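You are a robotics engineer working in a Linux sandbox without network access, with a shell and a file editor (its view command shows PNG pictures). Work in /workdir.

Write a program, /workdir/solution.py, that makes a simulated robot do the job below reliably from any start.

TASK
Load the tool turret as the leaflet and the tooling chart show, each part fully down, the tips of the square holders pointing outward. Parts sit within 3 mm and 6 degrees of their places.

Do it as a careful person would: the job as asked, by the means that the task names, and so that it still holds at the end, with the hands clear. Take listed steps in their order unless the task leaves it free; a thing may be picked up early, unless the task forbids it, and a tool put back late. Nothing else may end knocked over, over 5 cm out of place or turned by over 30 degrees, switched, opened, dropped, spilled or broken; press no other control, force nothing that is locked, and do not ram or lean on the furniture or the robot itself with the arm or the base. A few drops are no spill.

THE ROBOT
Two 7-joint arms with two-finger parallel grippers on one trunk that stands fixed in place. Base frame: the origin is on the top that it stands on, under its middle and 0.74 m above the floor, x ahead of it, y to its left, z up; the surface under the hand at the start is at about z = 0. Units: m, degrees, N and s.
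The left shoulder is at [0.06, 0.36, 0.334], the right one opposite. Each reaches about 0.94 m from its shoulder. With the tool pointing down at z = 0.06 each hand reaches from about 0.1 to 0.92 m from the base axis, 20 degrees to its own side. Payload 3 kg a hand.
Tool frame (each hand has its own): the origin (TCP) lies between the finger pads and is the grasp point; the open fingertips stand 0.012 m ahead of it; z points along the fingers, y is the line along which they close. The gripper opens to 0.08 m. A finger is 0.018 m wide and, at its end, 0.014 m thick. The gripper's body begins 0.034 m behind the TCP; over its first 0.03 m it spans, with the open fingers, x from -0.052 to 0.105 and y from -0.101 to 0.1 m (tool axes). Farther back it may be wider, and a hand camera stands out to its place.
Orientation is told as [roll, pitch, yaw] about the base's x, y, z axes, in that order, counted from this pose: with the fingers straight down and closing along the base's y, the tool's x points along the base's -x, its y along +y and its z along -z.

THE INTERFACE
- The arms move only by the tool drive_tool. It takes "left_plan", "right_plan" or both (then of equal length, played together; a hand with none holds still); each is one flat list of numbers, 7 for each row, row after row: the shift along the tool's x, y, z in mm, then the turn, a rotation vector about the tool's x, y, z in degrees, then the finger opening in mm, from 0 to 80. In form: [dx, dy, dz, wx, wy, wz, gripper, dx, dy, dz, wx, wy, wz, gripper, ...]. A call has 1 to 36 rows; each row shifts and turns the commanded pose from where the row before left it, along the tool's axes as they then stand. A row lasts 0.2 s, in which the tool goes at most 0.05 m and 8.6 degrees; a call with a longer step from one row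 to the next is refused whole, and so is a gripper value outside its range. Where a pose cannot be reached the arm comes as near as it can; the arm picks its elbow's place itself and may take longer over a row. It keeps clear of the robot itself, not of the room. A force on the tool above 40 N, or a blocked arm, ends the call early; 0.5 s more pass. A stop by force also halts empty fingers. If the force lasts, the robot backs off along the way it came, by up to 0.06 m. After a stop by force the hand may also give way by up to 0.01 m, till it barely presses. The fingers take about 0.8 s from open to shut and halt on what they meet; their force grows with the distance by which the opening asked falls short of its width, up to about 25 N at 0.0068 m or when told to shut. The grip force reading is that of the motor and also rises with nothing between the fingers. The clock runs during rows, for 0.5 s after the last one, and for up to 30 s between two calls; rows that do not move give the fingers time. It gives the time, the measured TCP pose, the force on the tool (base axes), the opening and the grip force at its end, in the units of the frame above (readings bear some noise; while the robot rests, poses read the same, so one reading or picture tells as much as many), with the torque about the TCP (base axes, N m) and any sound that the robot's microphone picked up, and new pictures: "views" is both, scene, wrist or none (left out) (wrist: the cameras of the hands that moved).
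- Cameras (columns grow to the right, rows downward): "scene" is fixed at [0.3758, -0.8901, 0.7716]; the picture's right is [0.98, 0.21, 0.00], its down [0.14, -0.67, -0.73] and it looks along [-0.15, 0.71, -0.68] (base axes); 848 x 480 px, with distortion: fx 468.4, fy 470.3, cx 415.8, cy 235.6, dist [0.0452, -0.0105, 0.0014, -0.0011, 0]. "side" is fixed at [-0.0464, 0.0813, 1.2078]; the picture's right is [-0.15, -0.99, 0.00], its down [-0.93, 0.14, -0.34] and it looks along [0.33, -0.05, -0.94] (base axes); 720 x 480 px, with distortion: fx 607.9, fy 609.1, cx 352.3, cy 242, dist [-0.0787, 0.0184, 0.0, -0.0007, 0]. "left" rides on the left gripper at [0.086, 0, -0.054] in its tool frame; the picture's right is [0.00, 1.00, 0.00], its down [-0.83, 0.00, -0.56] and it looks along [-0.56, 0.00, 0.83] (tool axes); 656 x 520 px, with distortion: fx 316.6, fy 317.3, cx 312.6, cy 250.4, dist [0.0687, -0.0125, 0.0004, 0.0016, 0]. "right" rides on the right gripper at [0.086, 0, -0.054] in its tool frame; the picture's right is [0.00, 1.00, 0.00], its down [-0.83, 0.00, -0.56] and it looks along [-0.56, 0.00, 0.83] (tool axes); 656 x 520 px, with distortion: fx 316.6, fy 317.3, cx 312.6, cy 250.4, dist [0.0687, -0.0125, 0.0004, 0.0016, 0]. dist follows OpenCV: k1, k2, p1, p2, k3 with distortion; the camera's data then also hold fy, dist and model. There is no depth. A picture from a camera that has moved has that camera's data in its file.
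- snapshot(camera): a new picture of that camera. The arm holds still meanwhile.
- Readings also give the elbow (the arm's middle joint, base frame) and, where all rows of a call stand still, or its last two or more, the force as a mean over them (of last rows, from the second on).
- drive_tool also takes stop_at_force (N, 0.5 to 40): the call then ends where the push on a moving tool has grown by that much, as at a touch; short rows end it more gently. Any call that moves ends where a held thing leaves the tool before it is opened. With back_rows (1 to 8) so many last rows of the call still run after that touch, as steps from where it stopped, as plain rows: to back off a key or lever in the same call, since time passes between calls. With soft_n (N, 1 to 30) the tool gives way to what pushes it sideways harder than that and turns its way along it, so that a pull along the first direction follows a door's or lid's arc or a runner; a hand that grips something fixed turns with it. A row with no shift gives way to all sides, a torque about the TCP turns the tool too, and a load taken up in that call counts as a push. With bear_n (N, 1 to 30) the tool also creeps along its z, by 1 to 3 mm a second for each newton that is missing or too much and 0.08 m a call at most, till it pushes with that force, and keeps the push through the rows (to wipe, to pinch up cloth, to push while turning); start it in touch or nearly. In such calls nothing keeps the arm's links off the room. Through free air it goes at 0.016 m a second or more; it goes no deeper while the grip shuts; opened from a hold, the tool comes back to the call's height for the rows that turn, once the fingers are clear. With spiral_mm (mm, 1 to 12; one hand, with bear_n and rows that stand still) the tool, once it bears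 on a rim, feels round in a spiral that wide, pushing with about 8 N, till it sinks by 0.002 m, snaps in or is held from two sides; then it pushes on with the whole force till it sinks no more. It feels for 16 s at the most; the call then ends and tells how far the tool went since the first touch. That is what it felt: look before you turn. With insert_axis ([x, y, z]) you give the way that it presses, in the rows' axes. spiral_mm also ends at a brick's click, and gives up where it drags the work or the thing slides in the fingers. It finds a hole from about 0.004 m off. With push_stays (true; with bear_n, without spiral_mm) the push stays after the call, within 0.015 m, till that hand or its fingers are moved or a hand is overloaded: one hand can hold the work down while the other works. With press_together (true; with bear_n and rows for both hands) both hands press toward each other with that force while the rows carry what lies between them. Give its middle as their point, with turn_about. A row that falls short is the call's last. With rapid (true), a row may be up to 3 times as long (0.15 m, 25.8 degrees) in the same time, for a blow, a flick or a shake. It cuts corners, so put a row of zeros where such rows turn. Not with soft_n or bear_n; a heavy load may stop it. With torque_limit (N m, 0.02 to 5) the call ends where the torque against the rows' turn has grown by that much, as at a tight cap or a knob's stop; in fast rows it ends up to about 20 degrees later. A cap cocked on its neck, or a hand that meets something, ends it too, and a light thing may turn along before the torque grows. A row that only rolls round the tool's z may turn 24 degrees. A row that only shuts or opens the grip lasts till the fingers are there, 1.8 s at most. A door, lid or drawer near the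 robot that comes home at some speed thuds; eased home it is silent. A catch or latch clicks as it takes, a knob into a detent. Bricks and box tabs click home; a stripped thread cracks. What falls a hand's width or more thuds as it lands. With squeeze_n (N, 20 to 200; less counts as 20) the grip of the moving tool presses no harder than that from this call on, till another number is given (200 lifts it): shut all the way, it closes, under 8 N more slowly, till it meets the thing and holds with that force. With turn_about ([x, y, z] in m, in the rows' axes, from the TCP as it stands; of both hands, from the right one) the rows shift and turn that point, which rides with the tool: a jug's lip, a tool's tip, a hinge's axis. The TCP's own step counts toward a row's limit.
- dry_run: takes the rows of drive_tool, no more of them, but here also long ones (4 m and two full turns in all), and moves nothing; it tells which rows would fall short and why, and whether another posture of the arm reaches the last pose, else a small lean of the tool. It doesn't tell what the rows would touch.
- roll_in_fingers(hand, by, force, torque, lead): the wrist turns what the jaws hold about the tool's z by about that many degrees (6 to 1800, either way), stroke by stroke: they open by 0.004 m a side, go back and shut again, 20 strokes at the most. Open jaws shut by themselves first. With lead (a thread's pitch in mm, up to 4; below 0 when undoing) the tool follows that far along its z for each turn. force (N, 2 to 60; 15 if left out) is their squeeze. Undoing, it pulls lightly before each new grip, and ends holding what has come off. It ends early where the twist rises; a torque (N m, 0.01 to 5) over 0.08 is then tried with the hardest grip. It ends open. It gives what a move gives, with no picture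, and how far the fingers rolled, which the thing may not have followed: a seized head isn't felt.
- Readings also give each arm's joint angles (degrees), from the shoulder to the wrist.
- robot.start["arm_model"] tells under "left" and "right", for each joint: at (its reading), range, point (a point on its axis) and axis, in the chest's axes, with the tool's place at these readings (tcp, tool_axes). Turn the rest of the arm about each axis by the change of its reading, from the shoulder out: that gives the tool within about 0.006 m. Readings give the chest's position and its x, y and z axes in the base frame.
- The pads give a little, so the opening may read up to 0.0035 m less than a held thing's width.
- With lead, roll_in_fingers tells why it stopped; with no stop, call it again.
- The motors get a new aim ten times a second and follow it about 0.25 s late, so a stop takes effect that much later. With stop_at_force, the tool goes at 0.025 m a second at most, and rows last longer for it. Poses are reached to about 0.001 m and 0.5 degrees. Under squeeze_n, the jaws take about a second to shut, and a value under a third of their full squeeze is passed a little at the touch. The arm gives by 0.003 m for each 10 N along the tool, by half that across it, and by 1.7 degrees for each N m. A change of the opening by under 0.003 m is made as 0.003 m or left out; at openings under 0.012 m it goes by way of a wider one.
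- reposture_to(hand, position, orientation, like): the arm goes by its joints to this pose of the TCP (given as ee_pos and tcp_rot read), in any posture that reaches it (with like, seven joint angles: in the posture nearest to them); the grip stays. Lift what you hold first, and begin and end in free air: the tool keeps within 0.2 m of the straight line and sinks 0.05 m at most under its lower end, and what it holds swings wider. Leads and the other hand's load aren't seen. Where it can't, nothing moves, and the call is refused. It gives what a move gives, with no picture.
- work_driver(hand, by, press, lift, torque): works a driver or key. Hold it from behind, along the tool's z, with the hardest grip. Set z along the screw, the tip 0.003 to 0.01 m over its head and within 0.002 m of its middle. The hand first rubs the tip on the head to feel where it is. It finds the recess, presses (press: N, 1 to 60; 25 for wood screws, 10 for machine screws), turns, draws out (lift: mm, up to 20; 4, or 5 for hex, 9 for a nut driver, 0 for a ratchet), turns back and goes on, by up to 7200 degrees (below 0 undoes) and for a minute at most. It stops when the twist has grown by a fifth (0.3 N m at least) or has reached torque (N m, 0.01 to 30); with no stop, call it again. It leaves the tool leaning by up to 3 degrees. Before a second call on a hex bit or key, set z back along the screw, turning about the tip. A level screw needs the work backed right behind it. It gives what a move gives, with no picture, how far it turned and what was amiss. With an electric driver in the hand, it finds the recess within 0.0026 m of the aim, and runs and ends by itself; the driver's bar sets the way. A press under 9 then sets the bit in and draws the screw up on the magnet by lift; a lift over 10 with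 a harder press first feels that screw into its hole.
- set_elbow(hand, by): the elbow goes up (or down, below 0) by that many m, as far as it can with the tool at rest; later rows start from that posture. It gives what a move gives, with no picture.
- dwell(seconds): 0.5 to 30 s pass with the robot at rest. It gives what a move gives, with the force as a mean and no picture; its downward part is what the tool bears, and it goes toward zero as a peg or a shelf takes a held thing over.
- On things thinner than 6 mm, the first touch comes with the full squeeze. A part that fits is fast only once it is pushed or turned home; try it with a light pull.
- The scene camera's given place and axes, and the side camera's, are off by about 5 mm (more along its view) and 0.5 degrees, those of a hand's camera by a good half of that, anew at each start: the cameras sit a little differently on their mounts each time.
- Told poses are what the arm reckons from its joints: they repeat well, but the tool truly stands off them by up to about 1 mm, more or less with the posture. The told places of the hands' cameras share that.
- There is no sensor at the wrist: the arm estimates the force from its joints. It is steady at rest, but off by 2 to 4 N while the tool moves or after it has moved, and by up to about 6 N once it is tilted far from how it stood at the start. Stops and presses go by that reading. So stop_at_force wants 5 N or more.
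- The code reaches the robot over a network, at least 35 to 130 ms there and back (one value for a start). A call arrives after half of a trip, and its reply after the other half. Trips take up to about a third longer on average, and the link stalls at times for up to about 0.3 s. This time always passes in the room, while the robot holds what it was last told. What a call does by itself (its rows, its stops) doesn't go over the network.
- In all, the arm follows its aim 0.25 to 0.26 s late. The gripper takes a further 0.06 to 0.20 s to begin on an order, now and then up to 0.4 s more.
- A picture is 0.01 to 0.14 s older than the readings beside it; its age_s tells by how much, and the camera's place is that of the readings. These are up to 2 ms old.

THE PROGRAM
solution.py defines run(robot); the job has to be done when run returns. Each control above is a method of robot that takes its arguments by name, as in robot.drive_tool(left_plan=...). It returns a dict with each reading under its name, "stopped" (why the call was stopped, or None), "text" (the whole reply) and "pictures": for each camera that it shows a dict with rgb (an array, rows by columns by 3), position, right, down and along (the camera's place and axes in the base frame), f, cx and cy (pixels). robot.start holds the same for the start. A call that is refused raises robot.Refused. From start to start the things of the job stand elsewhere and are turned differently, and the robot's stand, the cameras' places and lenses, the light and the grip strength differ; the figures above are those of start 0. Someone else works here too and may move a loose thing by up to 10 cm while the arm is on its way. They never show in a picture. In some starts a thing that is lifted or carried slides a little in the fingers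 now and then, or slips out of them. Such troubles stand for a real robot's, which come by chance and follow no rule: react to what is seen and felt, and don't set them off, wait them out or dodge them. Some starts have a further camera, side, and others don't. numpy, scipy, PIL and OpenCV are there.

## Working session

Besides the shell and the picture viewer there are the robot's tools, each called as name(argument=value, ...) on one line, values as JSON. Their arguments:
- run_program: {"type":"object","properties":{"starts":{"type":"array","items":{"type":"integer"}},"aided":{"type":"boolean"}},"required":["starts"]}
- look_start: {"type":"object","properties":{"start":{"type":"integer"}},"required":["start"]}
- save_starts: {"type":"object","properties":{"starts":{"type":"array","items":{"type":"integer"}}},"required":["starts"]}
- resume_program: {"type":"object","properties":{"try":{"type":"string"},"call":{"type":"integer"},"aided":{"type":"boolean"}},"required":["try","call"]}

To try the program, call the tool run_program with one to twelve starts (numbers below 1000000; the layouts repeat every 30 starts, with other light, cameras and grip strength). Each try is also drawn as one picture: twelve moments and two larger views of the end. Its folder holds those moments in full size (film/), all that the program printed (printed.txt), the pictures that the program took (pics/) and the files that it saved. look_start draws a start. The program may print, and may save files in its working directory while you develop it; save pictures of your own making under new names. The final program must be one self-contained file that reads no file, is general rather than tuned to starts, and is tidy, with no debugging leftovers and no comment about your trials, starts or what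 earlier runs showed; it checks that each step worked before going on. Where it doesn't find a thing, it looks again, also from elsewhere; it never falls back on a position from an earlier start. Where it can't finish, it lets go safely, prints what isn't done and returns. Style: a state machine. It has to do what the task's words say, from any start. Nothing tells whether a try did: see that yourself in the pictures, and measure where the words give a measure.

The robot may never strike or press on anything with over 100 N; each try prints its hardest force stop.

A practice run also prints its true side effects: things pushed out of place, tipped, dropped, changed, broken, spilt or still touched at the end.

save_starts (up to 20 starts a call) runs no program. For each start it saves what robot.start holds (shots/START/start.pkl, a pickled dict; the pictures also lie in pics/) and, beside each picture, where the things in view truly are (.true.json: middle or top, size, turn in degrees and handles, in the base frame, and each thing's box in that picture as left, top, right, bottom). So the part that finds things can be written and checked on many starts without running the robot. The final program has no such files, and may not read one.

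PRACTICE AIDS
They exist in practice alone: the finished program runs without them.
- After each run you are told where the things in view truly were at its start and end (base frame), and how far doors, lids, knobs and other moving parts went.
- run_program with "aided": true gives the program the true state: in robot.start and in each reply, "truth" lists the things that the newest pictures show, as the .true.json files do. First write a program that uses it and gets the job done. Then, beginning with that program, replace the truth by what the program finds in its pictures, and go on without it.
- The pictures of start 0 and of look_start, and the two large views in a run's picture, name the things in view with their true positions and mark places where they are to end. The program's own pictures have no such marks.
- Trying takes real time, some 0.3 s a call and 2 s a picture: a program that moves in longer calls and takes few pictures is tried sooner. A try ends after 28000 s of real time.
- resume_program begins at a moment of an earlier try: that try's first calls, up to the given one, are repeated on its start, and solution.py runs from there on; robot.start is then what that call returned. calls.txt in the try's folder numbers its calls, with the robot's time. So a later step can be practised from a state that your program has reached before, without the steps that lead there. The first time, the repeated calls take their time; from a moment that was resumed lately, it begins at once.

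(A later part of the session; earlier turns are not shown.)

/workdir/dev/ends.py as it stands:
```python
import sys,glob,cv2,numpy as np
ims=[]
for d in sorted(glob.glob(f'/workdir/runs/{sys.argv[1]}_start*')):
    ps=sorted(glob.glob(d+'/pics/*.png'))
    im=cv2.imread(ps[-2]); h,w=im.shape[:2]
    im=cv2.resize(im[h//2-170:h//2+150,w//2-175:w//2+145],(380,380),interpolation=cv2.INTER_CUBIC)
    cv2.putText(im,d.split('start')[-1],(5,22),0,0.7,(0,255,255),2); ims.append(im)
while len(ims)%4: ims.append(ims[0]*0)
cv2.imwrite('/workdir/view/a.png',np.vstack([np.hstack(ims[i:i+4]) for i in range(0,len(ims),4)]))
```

run_program(starts=[300,301,302,303,304,305,306,307,308,309])

```text
start 300: the program ran to its end; ended at 659 s after 415 calls; force stops 0; side effects: none; picture: runs/049_start300/film.png
truly, at the start (base frame, m): round tool holder middle [0.475, 0.374, 0.034], turned 93.0 degrees; round tool holder middle [0.187, 0.09, 0.034], turned -27.0 degrees; round tool holder middle [0.339, -0.485, 0.034], turned -4.0 degrees; round tool holder middle [0.463, -0.157, 0.034], turned -68.0 degrees; square tool holder middle [0.155, 0.21, 0.033], turned -62.0 degrees; square tool holder middle [0.295, -0.329, 0.033], turned -10.0 degrees; blanking stopper middle [0.386, 0.254, 0.022], turned 129.0 degrees; blanking stopper middle [0.122, -0.16, 0.022], turned -76.0 degrees; reducing sleeve middle [0.419, 0.176, 0.019], turned 107.0 degrees; reducing sleeve middle [0.067, -0.235, 0.019], turned -113.0 degrees; twist drill middle [0.279, 0.426, 0.062], turned -74.0 degrees; reamer middle [0.315, -0.4, 0.049], turned -90.0 degrees; boring bar middle [0.332, 0.441, 0.05], turned -74.0 degrees; stock stop middle [0.217, -0.474, 0.034], turned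 35.0 degrees; leaflet middle [0.609, 0.12, 0.133], turned -84.0 degrees; tool stand middle [0.279, 0.426, 0.016], turned -74.0 degrees
truly, at the end (base frame, m): round tool holder middle [0.279, -0.061, 0.058], turned -40.0 degrees; round tool holder middle [0.426, 0.0, 0.058], turned -2.0 degrees; round tool holder middle [0.34, 0.086, 0.058], turned 135.0 degrees; round tool holder middle [0.401, -0.061, 0.058], turned 25.0 degrees; square tool holder middle [0.409, 0.069, 0.057], turned 45.0 degrees; square tool holder middle [0.241, 0.0, 0.057], turned 180.0 degrees; blanking stopper middle [0.34, -0.086, 0.058], turned 37.0 degrees; blanking stopper middle [0.279, 0.061, 0.058], turned -135.0 degrees; reducing sleeve middle [0.279, -0.061, 0.085], turned 80.0 degrees; reducing sleeve middle [0.426, 0.0, 0.085], turned -154.0 degrees; twist drill middle [0.279, -0.061, 0.122], turned -142.0 degrees; reamer middle [0.426, 0.0, 0.109], turned -100.0 degrees; boring bar middle [0.401, -0.06, 0.11], turned -72.0 degrees; stock stop middle [0.341, 0.086, 0.098], turned 136.0 degrees
The turret is loaded.

start 301: the program ran to its end; ended at 1019 s after 576 calls; force stops 0; side effects: none; picture: runs/049_start301/film.png
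truly, at the start (base frame, m): round tool holder middle [0.438, 0.209, 0.034], turned -131.0 degrees; round tool holder middle [0.189, 0.139, 0.034], turned 35.0 degrees; round tool holder middle [0.273, -0.136, 0.034], turned 54.0 degrees; round tool holder middle [0.474, -0.102, 0.034], turned -155.0 degrees; square tool holder middle [0.192, 0.262, 0.033], turned -68.0 degrees; square tool holder middle [0.132, -0.05, 0.033], turned -26.0 degrees; blanking stopper middle [0.343, 0.49, 0.022], turned -117.0 degrees; blanking stopper middle [0.163, 0.026, 0.022], turned 116.0 degrees; reducing sleeve middle [0.272, 0.174, 0.019], turned -74.0 degrees; reducing sleeve middle [0.109, -0.181, 0.019], turned -173.0 degrees; twist drill middle [0.281, 0.407, 0.062], turned -92.0 degrees; reamer middle [0.303, -0.412, 0.049], turned -92.0 degrees; boring bar middle [0.336, 0.405, 0.05], turned -92.0 degrees; stock stop middle [0.478, -0.17, 0.034], turned 8.0 degrees; leaflet middle [0.637, 0.027, 0.133], turned -84.0 degrees; tool stand middle [0.281, 0.407, 0.016], turned -92.0 degrees
truly, at the end (base frame, m): round tool holder middle [0.4, -0.061, 0.058], turned -105.0 degrees; round tool holder middle [0.426, 0.0, 0.058], turned -38.0 degrees; round tool holder middle [0.34, 0.086, 0.058], turned 70.0 degrees; round tool holder middle [0.279, -0.061, 0.058], turned 136.0 degrees; square tool holder middle [0.241, 0.0, 0.057], turned -180.0 degrees; square tool holder middle [0.409, 0.07, 0.057], turned 46.0 degrees; blanking stopper middle [0.279, 0.061, 0.058], turned 171.0 degrees; blanking stopper middle [0.34, -0.086, 0.058], turned 12.0 degrees; reducing sleeve middle [0.279, -0.061, 0.085], turned -111.0 degrees; reducing sleeve middle [0.425, 0.001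, 0.085], turned -145.0 degrees; twist drill middle [0.278, -0.061, 0.122], turned 9.0 degrees; reamer middle [0.425, 0.001, 0.109], turned -121.0 degrees; boring bar middle [0.4, -0.061, 0.11], turned -45.0 degrees; stock stop middle [0.341, 0.086, 0.098], turned 39.0 degrees
grip: a square holder is not where it was
The turret is loaded.

start 302: the program ran to its end; ended at 882 s after 529 calls; force stops 0; side effects: none; picture: runs/049_start302/film.png
truly, at the start (base frame, m): round tool holder middle [0.467, 0.169, 0.034], turned -80.0 degrees; round tool holder middle [0.225, -0.036, 0.034], turned -98.0 degrees; round tool holder middle [0.241, -0.349, 0.034], turned -98.0 degrees; round tool holder middle [0.437, -0.378, 0.034], turned 69.0 degrees; square tool holder middle [0.182, -0.21, 0.033], turned -7.0 degrees; square tool holder middle [0.129, -0.489, 0.033], turned 80.0 degrees; blanking stopper middle [0.431, 0.101, 0.022], turned -39.0 degrees; blanking stopper middle [0.41, -0.45, 0.022], turned -103.0 degrees; reducing sleeve middle [0.408, 0.16, 0.019], turned 163.0 degrees; reducing sleeve middle [0.169, -0.583, 0.019], turned 143.0 degrees; twist drill middle [0.273, 0.207, 0.062], turned -92.0 degrees; reamer middle [0.318, -0.622, 0.049], turned -102.0 degrees; boring bar middle [0.328, 0.205, 0.05], turned -92.0 degrees; stock stop middle [0.33, -0.368, 0.034], turned 111.0 degrees; tooling chart middle [0.632, -0.599, 0.133], turned -90.0 degrees; leaflet middle [0.595, -0.124, 0.133], turned -90.0 degrees
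truly, at the end (base frame, m): round tool holder middle [0.28, -0.261, 0.058], turned 133.0 degrees; round tool holder middle [0.34, -0.114, 0.058], turned -90.0 degrees; round tool holder middle [0.426, -0.199, 0.058], turned -33.0 degrees; round tool holder middle [0.401, -0.261, 0.058], turned 63.0 degrees; square tool holder middle [0.41, -0.13, 0.057], turned 45.0 degrees; square tool holder middle [0.242, -0.2, 0.057], turned -180.0 degrees; blanking stopper middle [0.34, -0.286, 0.058], turned 13.0 degrees; blanking stopper middle [0.28, -0.139, 0.058], turned -85.0 degrees; reducing sleeve middle [0.279, -0.261, 0.085], turned 11.0 degrees; reducing sleeve middle [0.426, -0.199, 0.085], turned -178.0 degrees; twist drill middle [0.28, -0.261, 0.122], turned -16.0 degrees; reamer middle [0.426, -0.199, 0.109], turned -16.0 degrees; boring bar middle [0.401, -0.261, 0.11], turned -81.0 degrees; stock stop middle [0.341, -0.114, 0.098], turned -137.0 degrees; tool stand middle [0.318, -0.622, 0.016], turned -102.0 degrees
approach: a square holder is not where it was
The turret is loaded.

start 303: the program ran to its end; ended at 852 s after 500 calls; force stops 0; side effects: none; picture: runs/049_start303/film.png
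truly, at the start (base frame, m): round tool holder middle [0.111, 0.163, 0.034], turned 104.0 degrees; round tool holder middle [0.163, 0.063, 0.034], turned -106.0 degrees; round tool holder middle [0.13, -0.452, 0.034], turned 92.0 degrees; round tool holder middle [0.457, -0.545, 0.034], turned 59.0 degrees; square tool holder middle [0.542, 0.189, 0.033], turned -134.0 degrees; square tool holder middle [0.174, -0.168, 0.033], turned 155.0 degrees; blanking stopper middle [0.206, 0.072, 0.022], turned -26.0 degrees; blanking stopper middle [0.421, -0.413, 0.022], turned 102.0 degrees; reducing sleeve middle [0.454, 0.198, 0.019], turned -85.0 degrees; reducing sleeve middle [0.407, -0.252, 0.019], turned 110.0 degrees; twist drill middle [0.368, 0.321, 0.062], turned -94.0 degrees; reamer middle [0.334, -0.51, 0.049], turned -90.0 degrees; boring bar middle [0.423, 0.317, 0.05], turned -94.0 degrees; stock stop middle [0.166, -0.27, 0.014], turned -48.0 degrees; tooling chart middle [0.628, -0.552, 0.133], turned -78.0 degrees; leaflet middle [0.622, -0.08, 0.133], turned -93.0 degrees
truly, at the end (base frame, m): round tool holder middle [0.279, -0.161, 0.058], turned 175.0 degrees; round tool holder middle [0.4, -0.161, 0.058], turned -151.0 degrees; round tool holder middle [0.34, -0.014, 0.058], turned -95.0 degrees; round tool holder middle [0.426, -0.1, 0.058], turned 45.0 degrees; square tool holder middle [0.242, -0.1, 0.057], turned 180.0 degrees; square tool holder middle [0.41, -0.03, 0.057], turned 44.0 degrees; blanking stopper middle [0.279, -0.039, 0.058], turned 132.0 degrees; blanking stopper middle [0.34, -0.186, 0.058], turned -136.0 degrees; reducing sleeve middle [0.426, -0.1, 0.085], turned -89.0 degrees; reducing sleeve middle [0.279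, -0.161, 0.085], turned 172.0 degrees; twist drill middle [0.279, -0.161, 0.122], turned -53.0 degrees; reamer middle [0.426, -0.1, 0.109], turned -59.0 degrees; boring bar middle [0.4, -0.161, 0.11], turned -72.0 degrees; stock stop middle [0.34, -0.014, 0.098], turned -37.0 degrees
The turret is loaded.

start 304: the program ran to its end; ended at 703 s after 449 calls; force stops 0; side effects: none; picture: runs/049_start304/film.png
truly, at the start (base frame, m): round tool holder middle [0.194, 0.14, 0.034], turned -76.0 degrees; round tool holder middle [0.556, 0.282, 0.034], turned -115.0 degrees; round tool holder middle [0.12, -0.217, 0.034], turned 74.0 degrees; round tool holder middle [0.205, -0.066, 0.034], turned -19.0 degrees; square tool holder middle [0.242, 0.47, 0.033], turned -67.0 degrees; square tool holder middle [0.13, -0.072, 0.033], turned 173.0 degrees; blanking stopper middle [0.438, 0.391, 0.022], turned 75.0 degrees; blanking stopper middle [0.288, -0.492, 0.022], turned 87.0 degrees; reducing sleeve middle [0.213, 0.382, 0.02], turned -18.0 degrees; reducing sleeve middle [0.388, -0.483, 0.019], turned 135.0 degrees; twist drill middle [0.307, 0.391, 0.062], turned -90.0 degrees; reamer middle [0.326, -0.398, 0.049], turned -89.0 degrees; boring bar middle [0.362, 0.39, 0.05], turned -90.0 degrees; stock stop middle [0.237, -0.129, 0.034], turned -174.0 degrees; leaflet middle [0.625, 0.003, 0.133], turned -91.0 degrees; tool stand middle [0.307, 0.391, 0.016], turned -90.0 degrees
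truly, at the end (base frame, m): round tool holder middle [0.426, 0.0, 0.058], turned -163.0 degrees; round tool holder middle [0.401, -0.061, 0.058], turned -136.0 degrees; round tool holder middle [0.279, -0.06, 0.058], turned 73.0 degrees; round tool holder middle [0.34, 0.086, 0.058], turned 34.0 degrees; square tool holder middle [0.41, 0.07, 0.057], turned 45.0 degrees; square tool holder middle [0.242, 0.0, 0.057], turned -180.0 degrees; blanking stopper middle [0.34, -0.086, 0.058], turned 21.0 degrees; blanking stopper middle [0.279, 0.061, 0.058], turned -95.0 degrees; reducing sleeve middle [0.426, 0.0, 0.085], turned -11.0 degrees; reducing sleeve middle [0.28, -0.06, 0.085], turned -143.0 degrees; twist drill middle [0.279, -0.06, 0.122], turned -24.0 degrees; reamer middle [0.426, 0.0, 0.109], turned -133.0 degrees; boring bar middle [0.4, -0.061, 0.11], turned -70.0 degrees; stock stop middle [0.34, 0.087, 0.098], turned -143.0 degrees
carry: the left arm was stopped (stopped (left hand): the held thing left the tool; the commanded pose is now the measured one)
The turret is loaded.

start 305: the program ran to its end; ended at 885 s after 535 calls; force stops 0; side effects: none; picture: runs/049_start305/film.png
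truly, at the start (base frame, m): round tool holder middle [0.135, 0.598, 0.034], turned -51.0 degrees; round tool holder middle [0.129, 0.045, 0.034], turned 176.0 degrees; round tool holder middle [0.395, -0.178, 0.034], turned -53.0 degrees; round tool holder middle [0.432, -0.072, 0.034], turned -13.0 degrees; square tool holder middle [0.105, 0.177, 0.033], turned -69.0 degrees; square tool holder middle [0.193, -0.035, 0.033], turned -81.0 degrees; blanking stopper middle [0.3, 0.26, 0.022], turned -90.0 degrees; blanking stopper middle [0.132, -0.199, 0.022], turned -148.0 degrees; reducing sleeve middle [0.399, 0.472, 0.019], turned -3.0 degrees; reducing sleeve middle [0.116, -0.064, 0.019], turned 85.0 degrees; twist drill middle [0.264, 0.5, 0.062], turned -102.0 degrees; reamer middle [0.37, -0.317, 0.049], turned -107.0 degrees; boring bar middle [0.318, 0.488, 0.05], turned -102.0 degrees; stock stop middle [0.08, -0.134, 0.034], turned -49.0 degrees; leaflet middle [0.59, 0.209, 0.133], turned -97.0 degrees; tool stand middle [0.264, 0.5, 0.016], turned -102.0 degrees
truly, at the end (base frame, m): round tool holder middle [0.29, 0.186, 0.058], turned -96.0 degrees; round tool holder middle [0.376, 0.1, 0.058], turned 134.0 degrees; round tool holder middle [0.351, 0.04, 0.058], turned 37.0 degrees; round tool holder middle [0.229, 0.039, 0.058], turned -71.0 degrees; square tool holder middle [0.359, 0.17, 0.057], turned 45.0 degrees; square tool holder middle [0.192, 0.1, 0.057], turned 180.0 degrees; blanking stopper middle [0.29, 0.014, 0.058], turned -84.0 degrees; blanking stopper middle [0.229, 0.161, 0.058], turned 138.0 degrees; reducing sleeve middle [0.229, 0.039, 0.085], turned -62.0 degrees; reducing sleeve middle [0.375, 0.1, 0.085], turned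 38.0 degrees; twist drill middle [0.229, 0.039, 0.122], turned -179.0 degrees; reamer middle [0.375, 0.1, 0.109], turned -93.0 degrees; boring bar middle [0.351, 0.04, 0.11], turned -121.0 degrees; stock stop middle [0.289, 0.186, 0.098], turned -47.0 degrees
grip: a square holder is not where it was
align: the stock stop slipped out
The turret is loaded.

start 306: the program ran to its end; ended at 619 s after 402 calls; force stops 0; side effects: none; picture: runs/049_start306/film.png
truly, at the start (base frame, m): round tool holder middle [0.2, 0.269, 0.034], turned 20.0 degrees; round tool holder middle [0.453, 0.464, 0.034], turned 83.0 degrees; round tool holder middle [0.452, -0.014, 0.034], turned -118.0 degrees; round tool holder middle [0.107, 0.187, 0.034], turned -156.0 degrees; square tool holder middle [0.1, 0.539, 0.033], turned 65.0 degrees; square tool holder middle [0.075, 0.103, 0.033], turned 58.0 degrees; blanking stopper middle [0.452, 0.314, 0.022], turned -162.0 degrees; blanking stopper middle [0.438, -0.119, 0.022], turned 135.0 degrees; reducing sleeve middle [0.469, 0.581, 0.019], turned 29.0 degrees; reducing sleeve middle [0.191, -0.051, 0.019], turned -145.0 degrees; twist drill middle [0.313, 0.63, 0.062], turned -87.0 degrees; reamer middle [0.319, -0.19, 0.049], turned -90.0 degrees; boring bar middle [0.368, 0.633, 0.05], turned -87.0 degrees; stock stop middle [0.328, -0.283, 0.034], turned 57.0 degrees; tool stand middle [0.313, 0.63, 0.016], turned -87.0 degrees; holder stand middle [0.295, 0.475, 0.019], turned -90.0 degrees
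truly, at the end (base frame, m): round tool holder middle [0.34, 0.286, 0.058], turned -21.0 degrees; round tool holder middle [0.401, 0.139, 0.058], turned 42.0 degrees; round tool holder middle [0.279, 0.139, 0.058], turned -107.0 degrees; round tool holder middle [0.426, 0.2, 0.058], turned -119.0 degrees; square tool holder middle [0.409, 0.269, 0.057], turned 45.0 degrees; square tool holder middle [0.241, 0.2, 0.057], turned -180.0 degrees; blanking stopper middle [0.279, 0.261, 0.058], turned -55.0 degrees; blanking stopper middle [0.34, 0.114, 0.058], turned -171.0 degrees; reducing sleeve middle [0.426, 0.201, 0.085], turned -77.0 degrees; reducing sleeve middle [0.279, 0.139, 0.085], turned 155.0 degrees; twist drill middle [0.279, 0.139, 0.122], turned -155.0 degrees; reamer middle [0.426, 0.201, 0.109], turned -91.0 degrees; boring bar middle [0.401, 0.139, 0.11], turned -148.0 degrees; stock stop middle [0.339, 0.286, 0.098], turned -90.0 degrees; tool stand middle [0.313, 0.63, 0.016], turned -87.0 degrees
The turret is loaded.

start 307: the program ran to its end; ended at 709 s after 463 calls; force stops 0; side effects: none; picture: runs/049_start307/film.png
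truly, at the start (base frame, m): round tool holder middle [0.38, 0.157, 0.034], turned 105.0 degrees; round tool holder middle [0.171, 0.248, 0.034], turned 0.0 degrees; round tool holder middle [0.476, -0.304, 0.034], turned 25.0 degrees; round tool holder middle [0.196, -0.149, 0.034], turned -144.0 degrees; square tool holder middle [0.277, 0.142, 0.033], turned -25.0 degrees; square tool holder middle [0.184, -0.248, 0.033], turned 31.0 degrees; blanking stopper middle [0.163, 0.054, 0.022], turned 173.0 degrees; blanking stopper middle [0.432, -0.276, 0.016], turned 122.0 degrees; reducing sleeve middle [0.502, 0.196, 0.019], turned -45.0 degrees; reducing sleeve middle [0.21, -0.03, 0.019], turned 37.0 degrees; twist drill middle [0.279, 0.405, 0.062], turned -84.0 degrees; reamer middle [0.4, -0.428, 0.049], turned -62.0 degrees; boring bar middle [0.334, 0.411, 0.05], turned -84.0 degrees; stock stop middle [0.205, -0.341, 0.034], turned 105.0 degrees; leaflet middle [0.657, 0.01, 0.133], turned -87.0 degrees; tool stand middle [0.279, 0.405, 0.016], turned -84.0 degrees
truly, at the end (base frame, m): round tool holder middle [0.279, -0.06, 0.058], turned 53.0 degrees; round tool holder middle [0.426, 0.0, 0.058], turned 49.0 degrees; round tool holder middle [0.401, -0.06, 0.058], turned 141.0 degrees; round tool holder middle [0.34, 0.086, 0.058], turned -140.0 degrees; square tool holder middle [0.409, 0.069, 0.057], turned 45.0 degrees; square tool holder middle [0.242, 0.0, 0.057], turned -180.0 degrees; blanking stopper middle [0.34, -0.086, 0.058], turned 83.0 degrees; blanking stopper middle [0.279, 0.061, 0.058], turned 61.0 degrees; reducing sleeve middle [0.28, -0.06, 0.085], turned -90.0 degrees; reducing sleeve middle [0.426, 0.0, 0.085], turned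 -20.0 degrees; twist drill middle [0.28, -0.06, 0.122], turned 28.0 degrees; reamer middle [0.426, 0.0, 0.109], turned 0.0 degrees; boring bar middle [0.401, -0.06, 0.11], turned -58.0 degrees; stock stop middle [0.34, 0.086, 0.098], turned 50.0 degrees
carry: the right arm was stopped (stopped (right hand): the held thing left the tool; the commanded pose is now the measured one)
The turret is loaded.

start 308: the program ran to its end; ended at 910 s after 549 calls; force stops 0; side effects: none; picture: runs/049_start308/film.png
truly, at the start (base frame, m): round tool holder middle [0.113, 0.144, 0.034], turned -175.0 degrees; round tool holder middle [0.194, -0.088, 0.034], turned 104.0 degrees; round tool holder middle [0.409, -0.174, 0.034], turned -77.0 degrees; round tool holder middle [0.175, -0.181, 0.034], turned 35.0 degrees; square tool holder middle [0.433, 0.139, 0.033], turned 162.0 degrees; square tool holder middle [0.26, -0.129, 0.033], turned -69.0 degrees; blanking stopper middle [0.207, 0.144, 0.022], turned 36.0 degrees; blanking stopper middle [0.315, -0.473, 0.022], turned -159.0 degrees; reducing sleeve middle [0.492, 0.418, 0.019], turned 30.0 degrees; reducing sleeve middle [0.482, -0.328, 0.019], turned -50.0 degrees; twist drill middle [0.357, 0.418, 0.062], turned -94.0 degrees; reamer middle [0.343, -0.403, 0.049], turned -92.0 degrees; boring bar middle [0.411, 0.415, 0.05], turned -94.0 degrees; stock stop middle [0.471, -0.512, 0.034], turned -140.0 degrees; leaflet middle [0.628, 0.027, 0.133], turned -98.0 degrees; tooling chart middle [0.641, -0.428, 0.133], turned -91.0 degrees
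truly, at the end (base frame, m): round tool holder middle [0.4, -0.061, 0.058], turned -161.0 degrees; round tool holder middle [0.34, 0.086, 0.058], turned 140.0 degrees; round tool holder middle [0.279, -0.061, 0.058], turned -130.0 degrees; round tool holder middle [0.426, 0.0, 0.058], turned 124.0 degrees; square tool holder middle [0.241, 0.0, 0.057], turned -180.0 degrees; square tool holder middle [0.409, 0.069, 0.057], turned 45.0 degrees; blanking stopper middle [0.34, -0.086, 0.058], turned -24.0 degrees; blanking stopper middle [0.279, 0.061, 0.058], turned 97.0 degrees; reducing sleeve middle [0.279, -0.061, 0.085], turned -34.0 degrees; reducing sleeve middle [0.427, 0.0, 0.085], turned -17.0 degrees; twist drill middle [0.279, -0.061, 0.122], turned 162.0 degrees; reamer middle [0.427, 0.0, 0.109], turned -128.0 degrees; boring bar middle [0.4, -0.061, 0.11], turned -81.0 degrees; stock stop middle [0.34, 0.085, 0.098], turned -49.0 degrees
carry: the right arm was stopped (stopped (right hand): the held thing left the tool; the commanded pose is now the measured one)
carry: the left arm was stopped (stopped (left hand): the held thing left the tool; the commanded pose is now the measured one)
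grip: a twist drill is not where it was
The turret is loaded.

start 309: the program ran to its end; ended at 603 s after 389 calls; force stops 0; side effects: none; picture: runs/049_start309/film.png
truly, at the start (base frame, m): round tool holder middle [0.228, 0.18, 0.034], turned -80.0 degrees; round tool holder middle [0.104, 0.187, 0.034], turned -173.0 degrees; round tool holder middle [0.396, -0.16, 0.034], turned -21.0 degrees; round tool holder middle [0.441, -0.235, 0.034], turned 25.0 degrees; square tool holder middle [0.426, 0.234, 0.033], turned -52.0 degrees; square tool holder middle [0.125, -0.123, 0.033], turned -131.0 degrees; blanking stopper middle [0.21, 0.066, 0.022], turned -24.0 degrees; blanking stopper middle [0.467, -0.117, 0.022], turned 41.0 degrees; reducing sleeve middle [0.194, 0.386, 0.019], turned -42.0 degrees; reducing sleeve middle [0.486, -0.359, 0.019], turned -10.0 degrees; twist drill middle [0.409, 0.422, 0.062], turned -121.0 degrees; reamer middle [0.32, -0.402, 0.049], turned -75.0 degrees; boring bar middle [0.456, 0.394, 0.05], turned -121.0 degrees; stock stop middle [0.224, -0.156, 0.034], turned -29.0 degrees; tooling chart middle [0.639, -0.345, 0.133], turned -90.0 degrees; leaflet middle [0.617, 0.102, 0.133], turned -86.0 degrees
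truly, at the end (base frame, m): round tool holder middle [0.34, 0.086, 0.058], turned -88.0 degrees; round tool holder middle [0.401, -0.06, 0.058], turned -170.0 degrees; round tool holder middle [0.279, -0.06, 0.058], turned -63.0 degrees; round tool holder middle [0.426, 0.0, 0.058], turned -47.0 degrees; square tool holder middle [0.242, 0.0, 0.057], turned 180.0 degrees; square tool holder middle [0.409, 0.069, 0.057], turned 45.0 degrees; blanking stopper middle [0.28, 0.061, 0.058], turned -11.0 degrees; blanking stopper middle [0.34, -0.086, 0.058], turned -60.0 degrees; reducing sleeve middle [0.426, 0.001, 0.085], turned 18.0 degrees; reducing sleeve middle [0.279, -0.06, 0.085], turned 52.0 degrees; twist drill middle [0.279, -0.06, 0.122], turned -127.0 degrees; reamer middle [0.426, 0.001, 0.109], turned -86.0 degrees; boring bar middle [0.401, -0.06, 0.11], turned -177.0 degrees; stock stop middle [0.339, 0.086, 0.098], turned 74.0 degrees
The turret is loaded.
```

```bash
cd /workdir/dev && python ends.py 049
```

```text
(no output)
```

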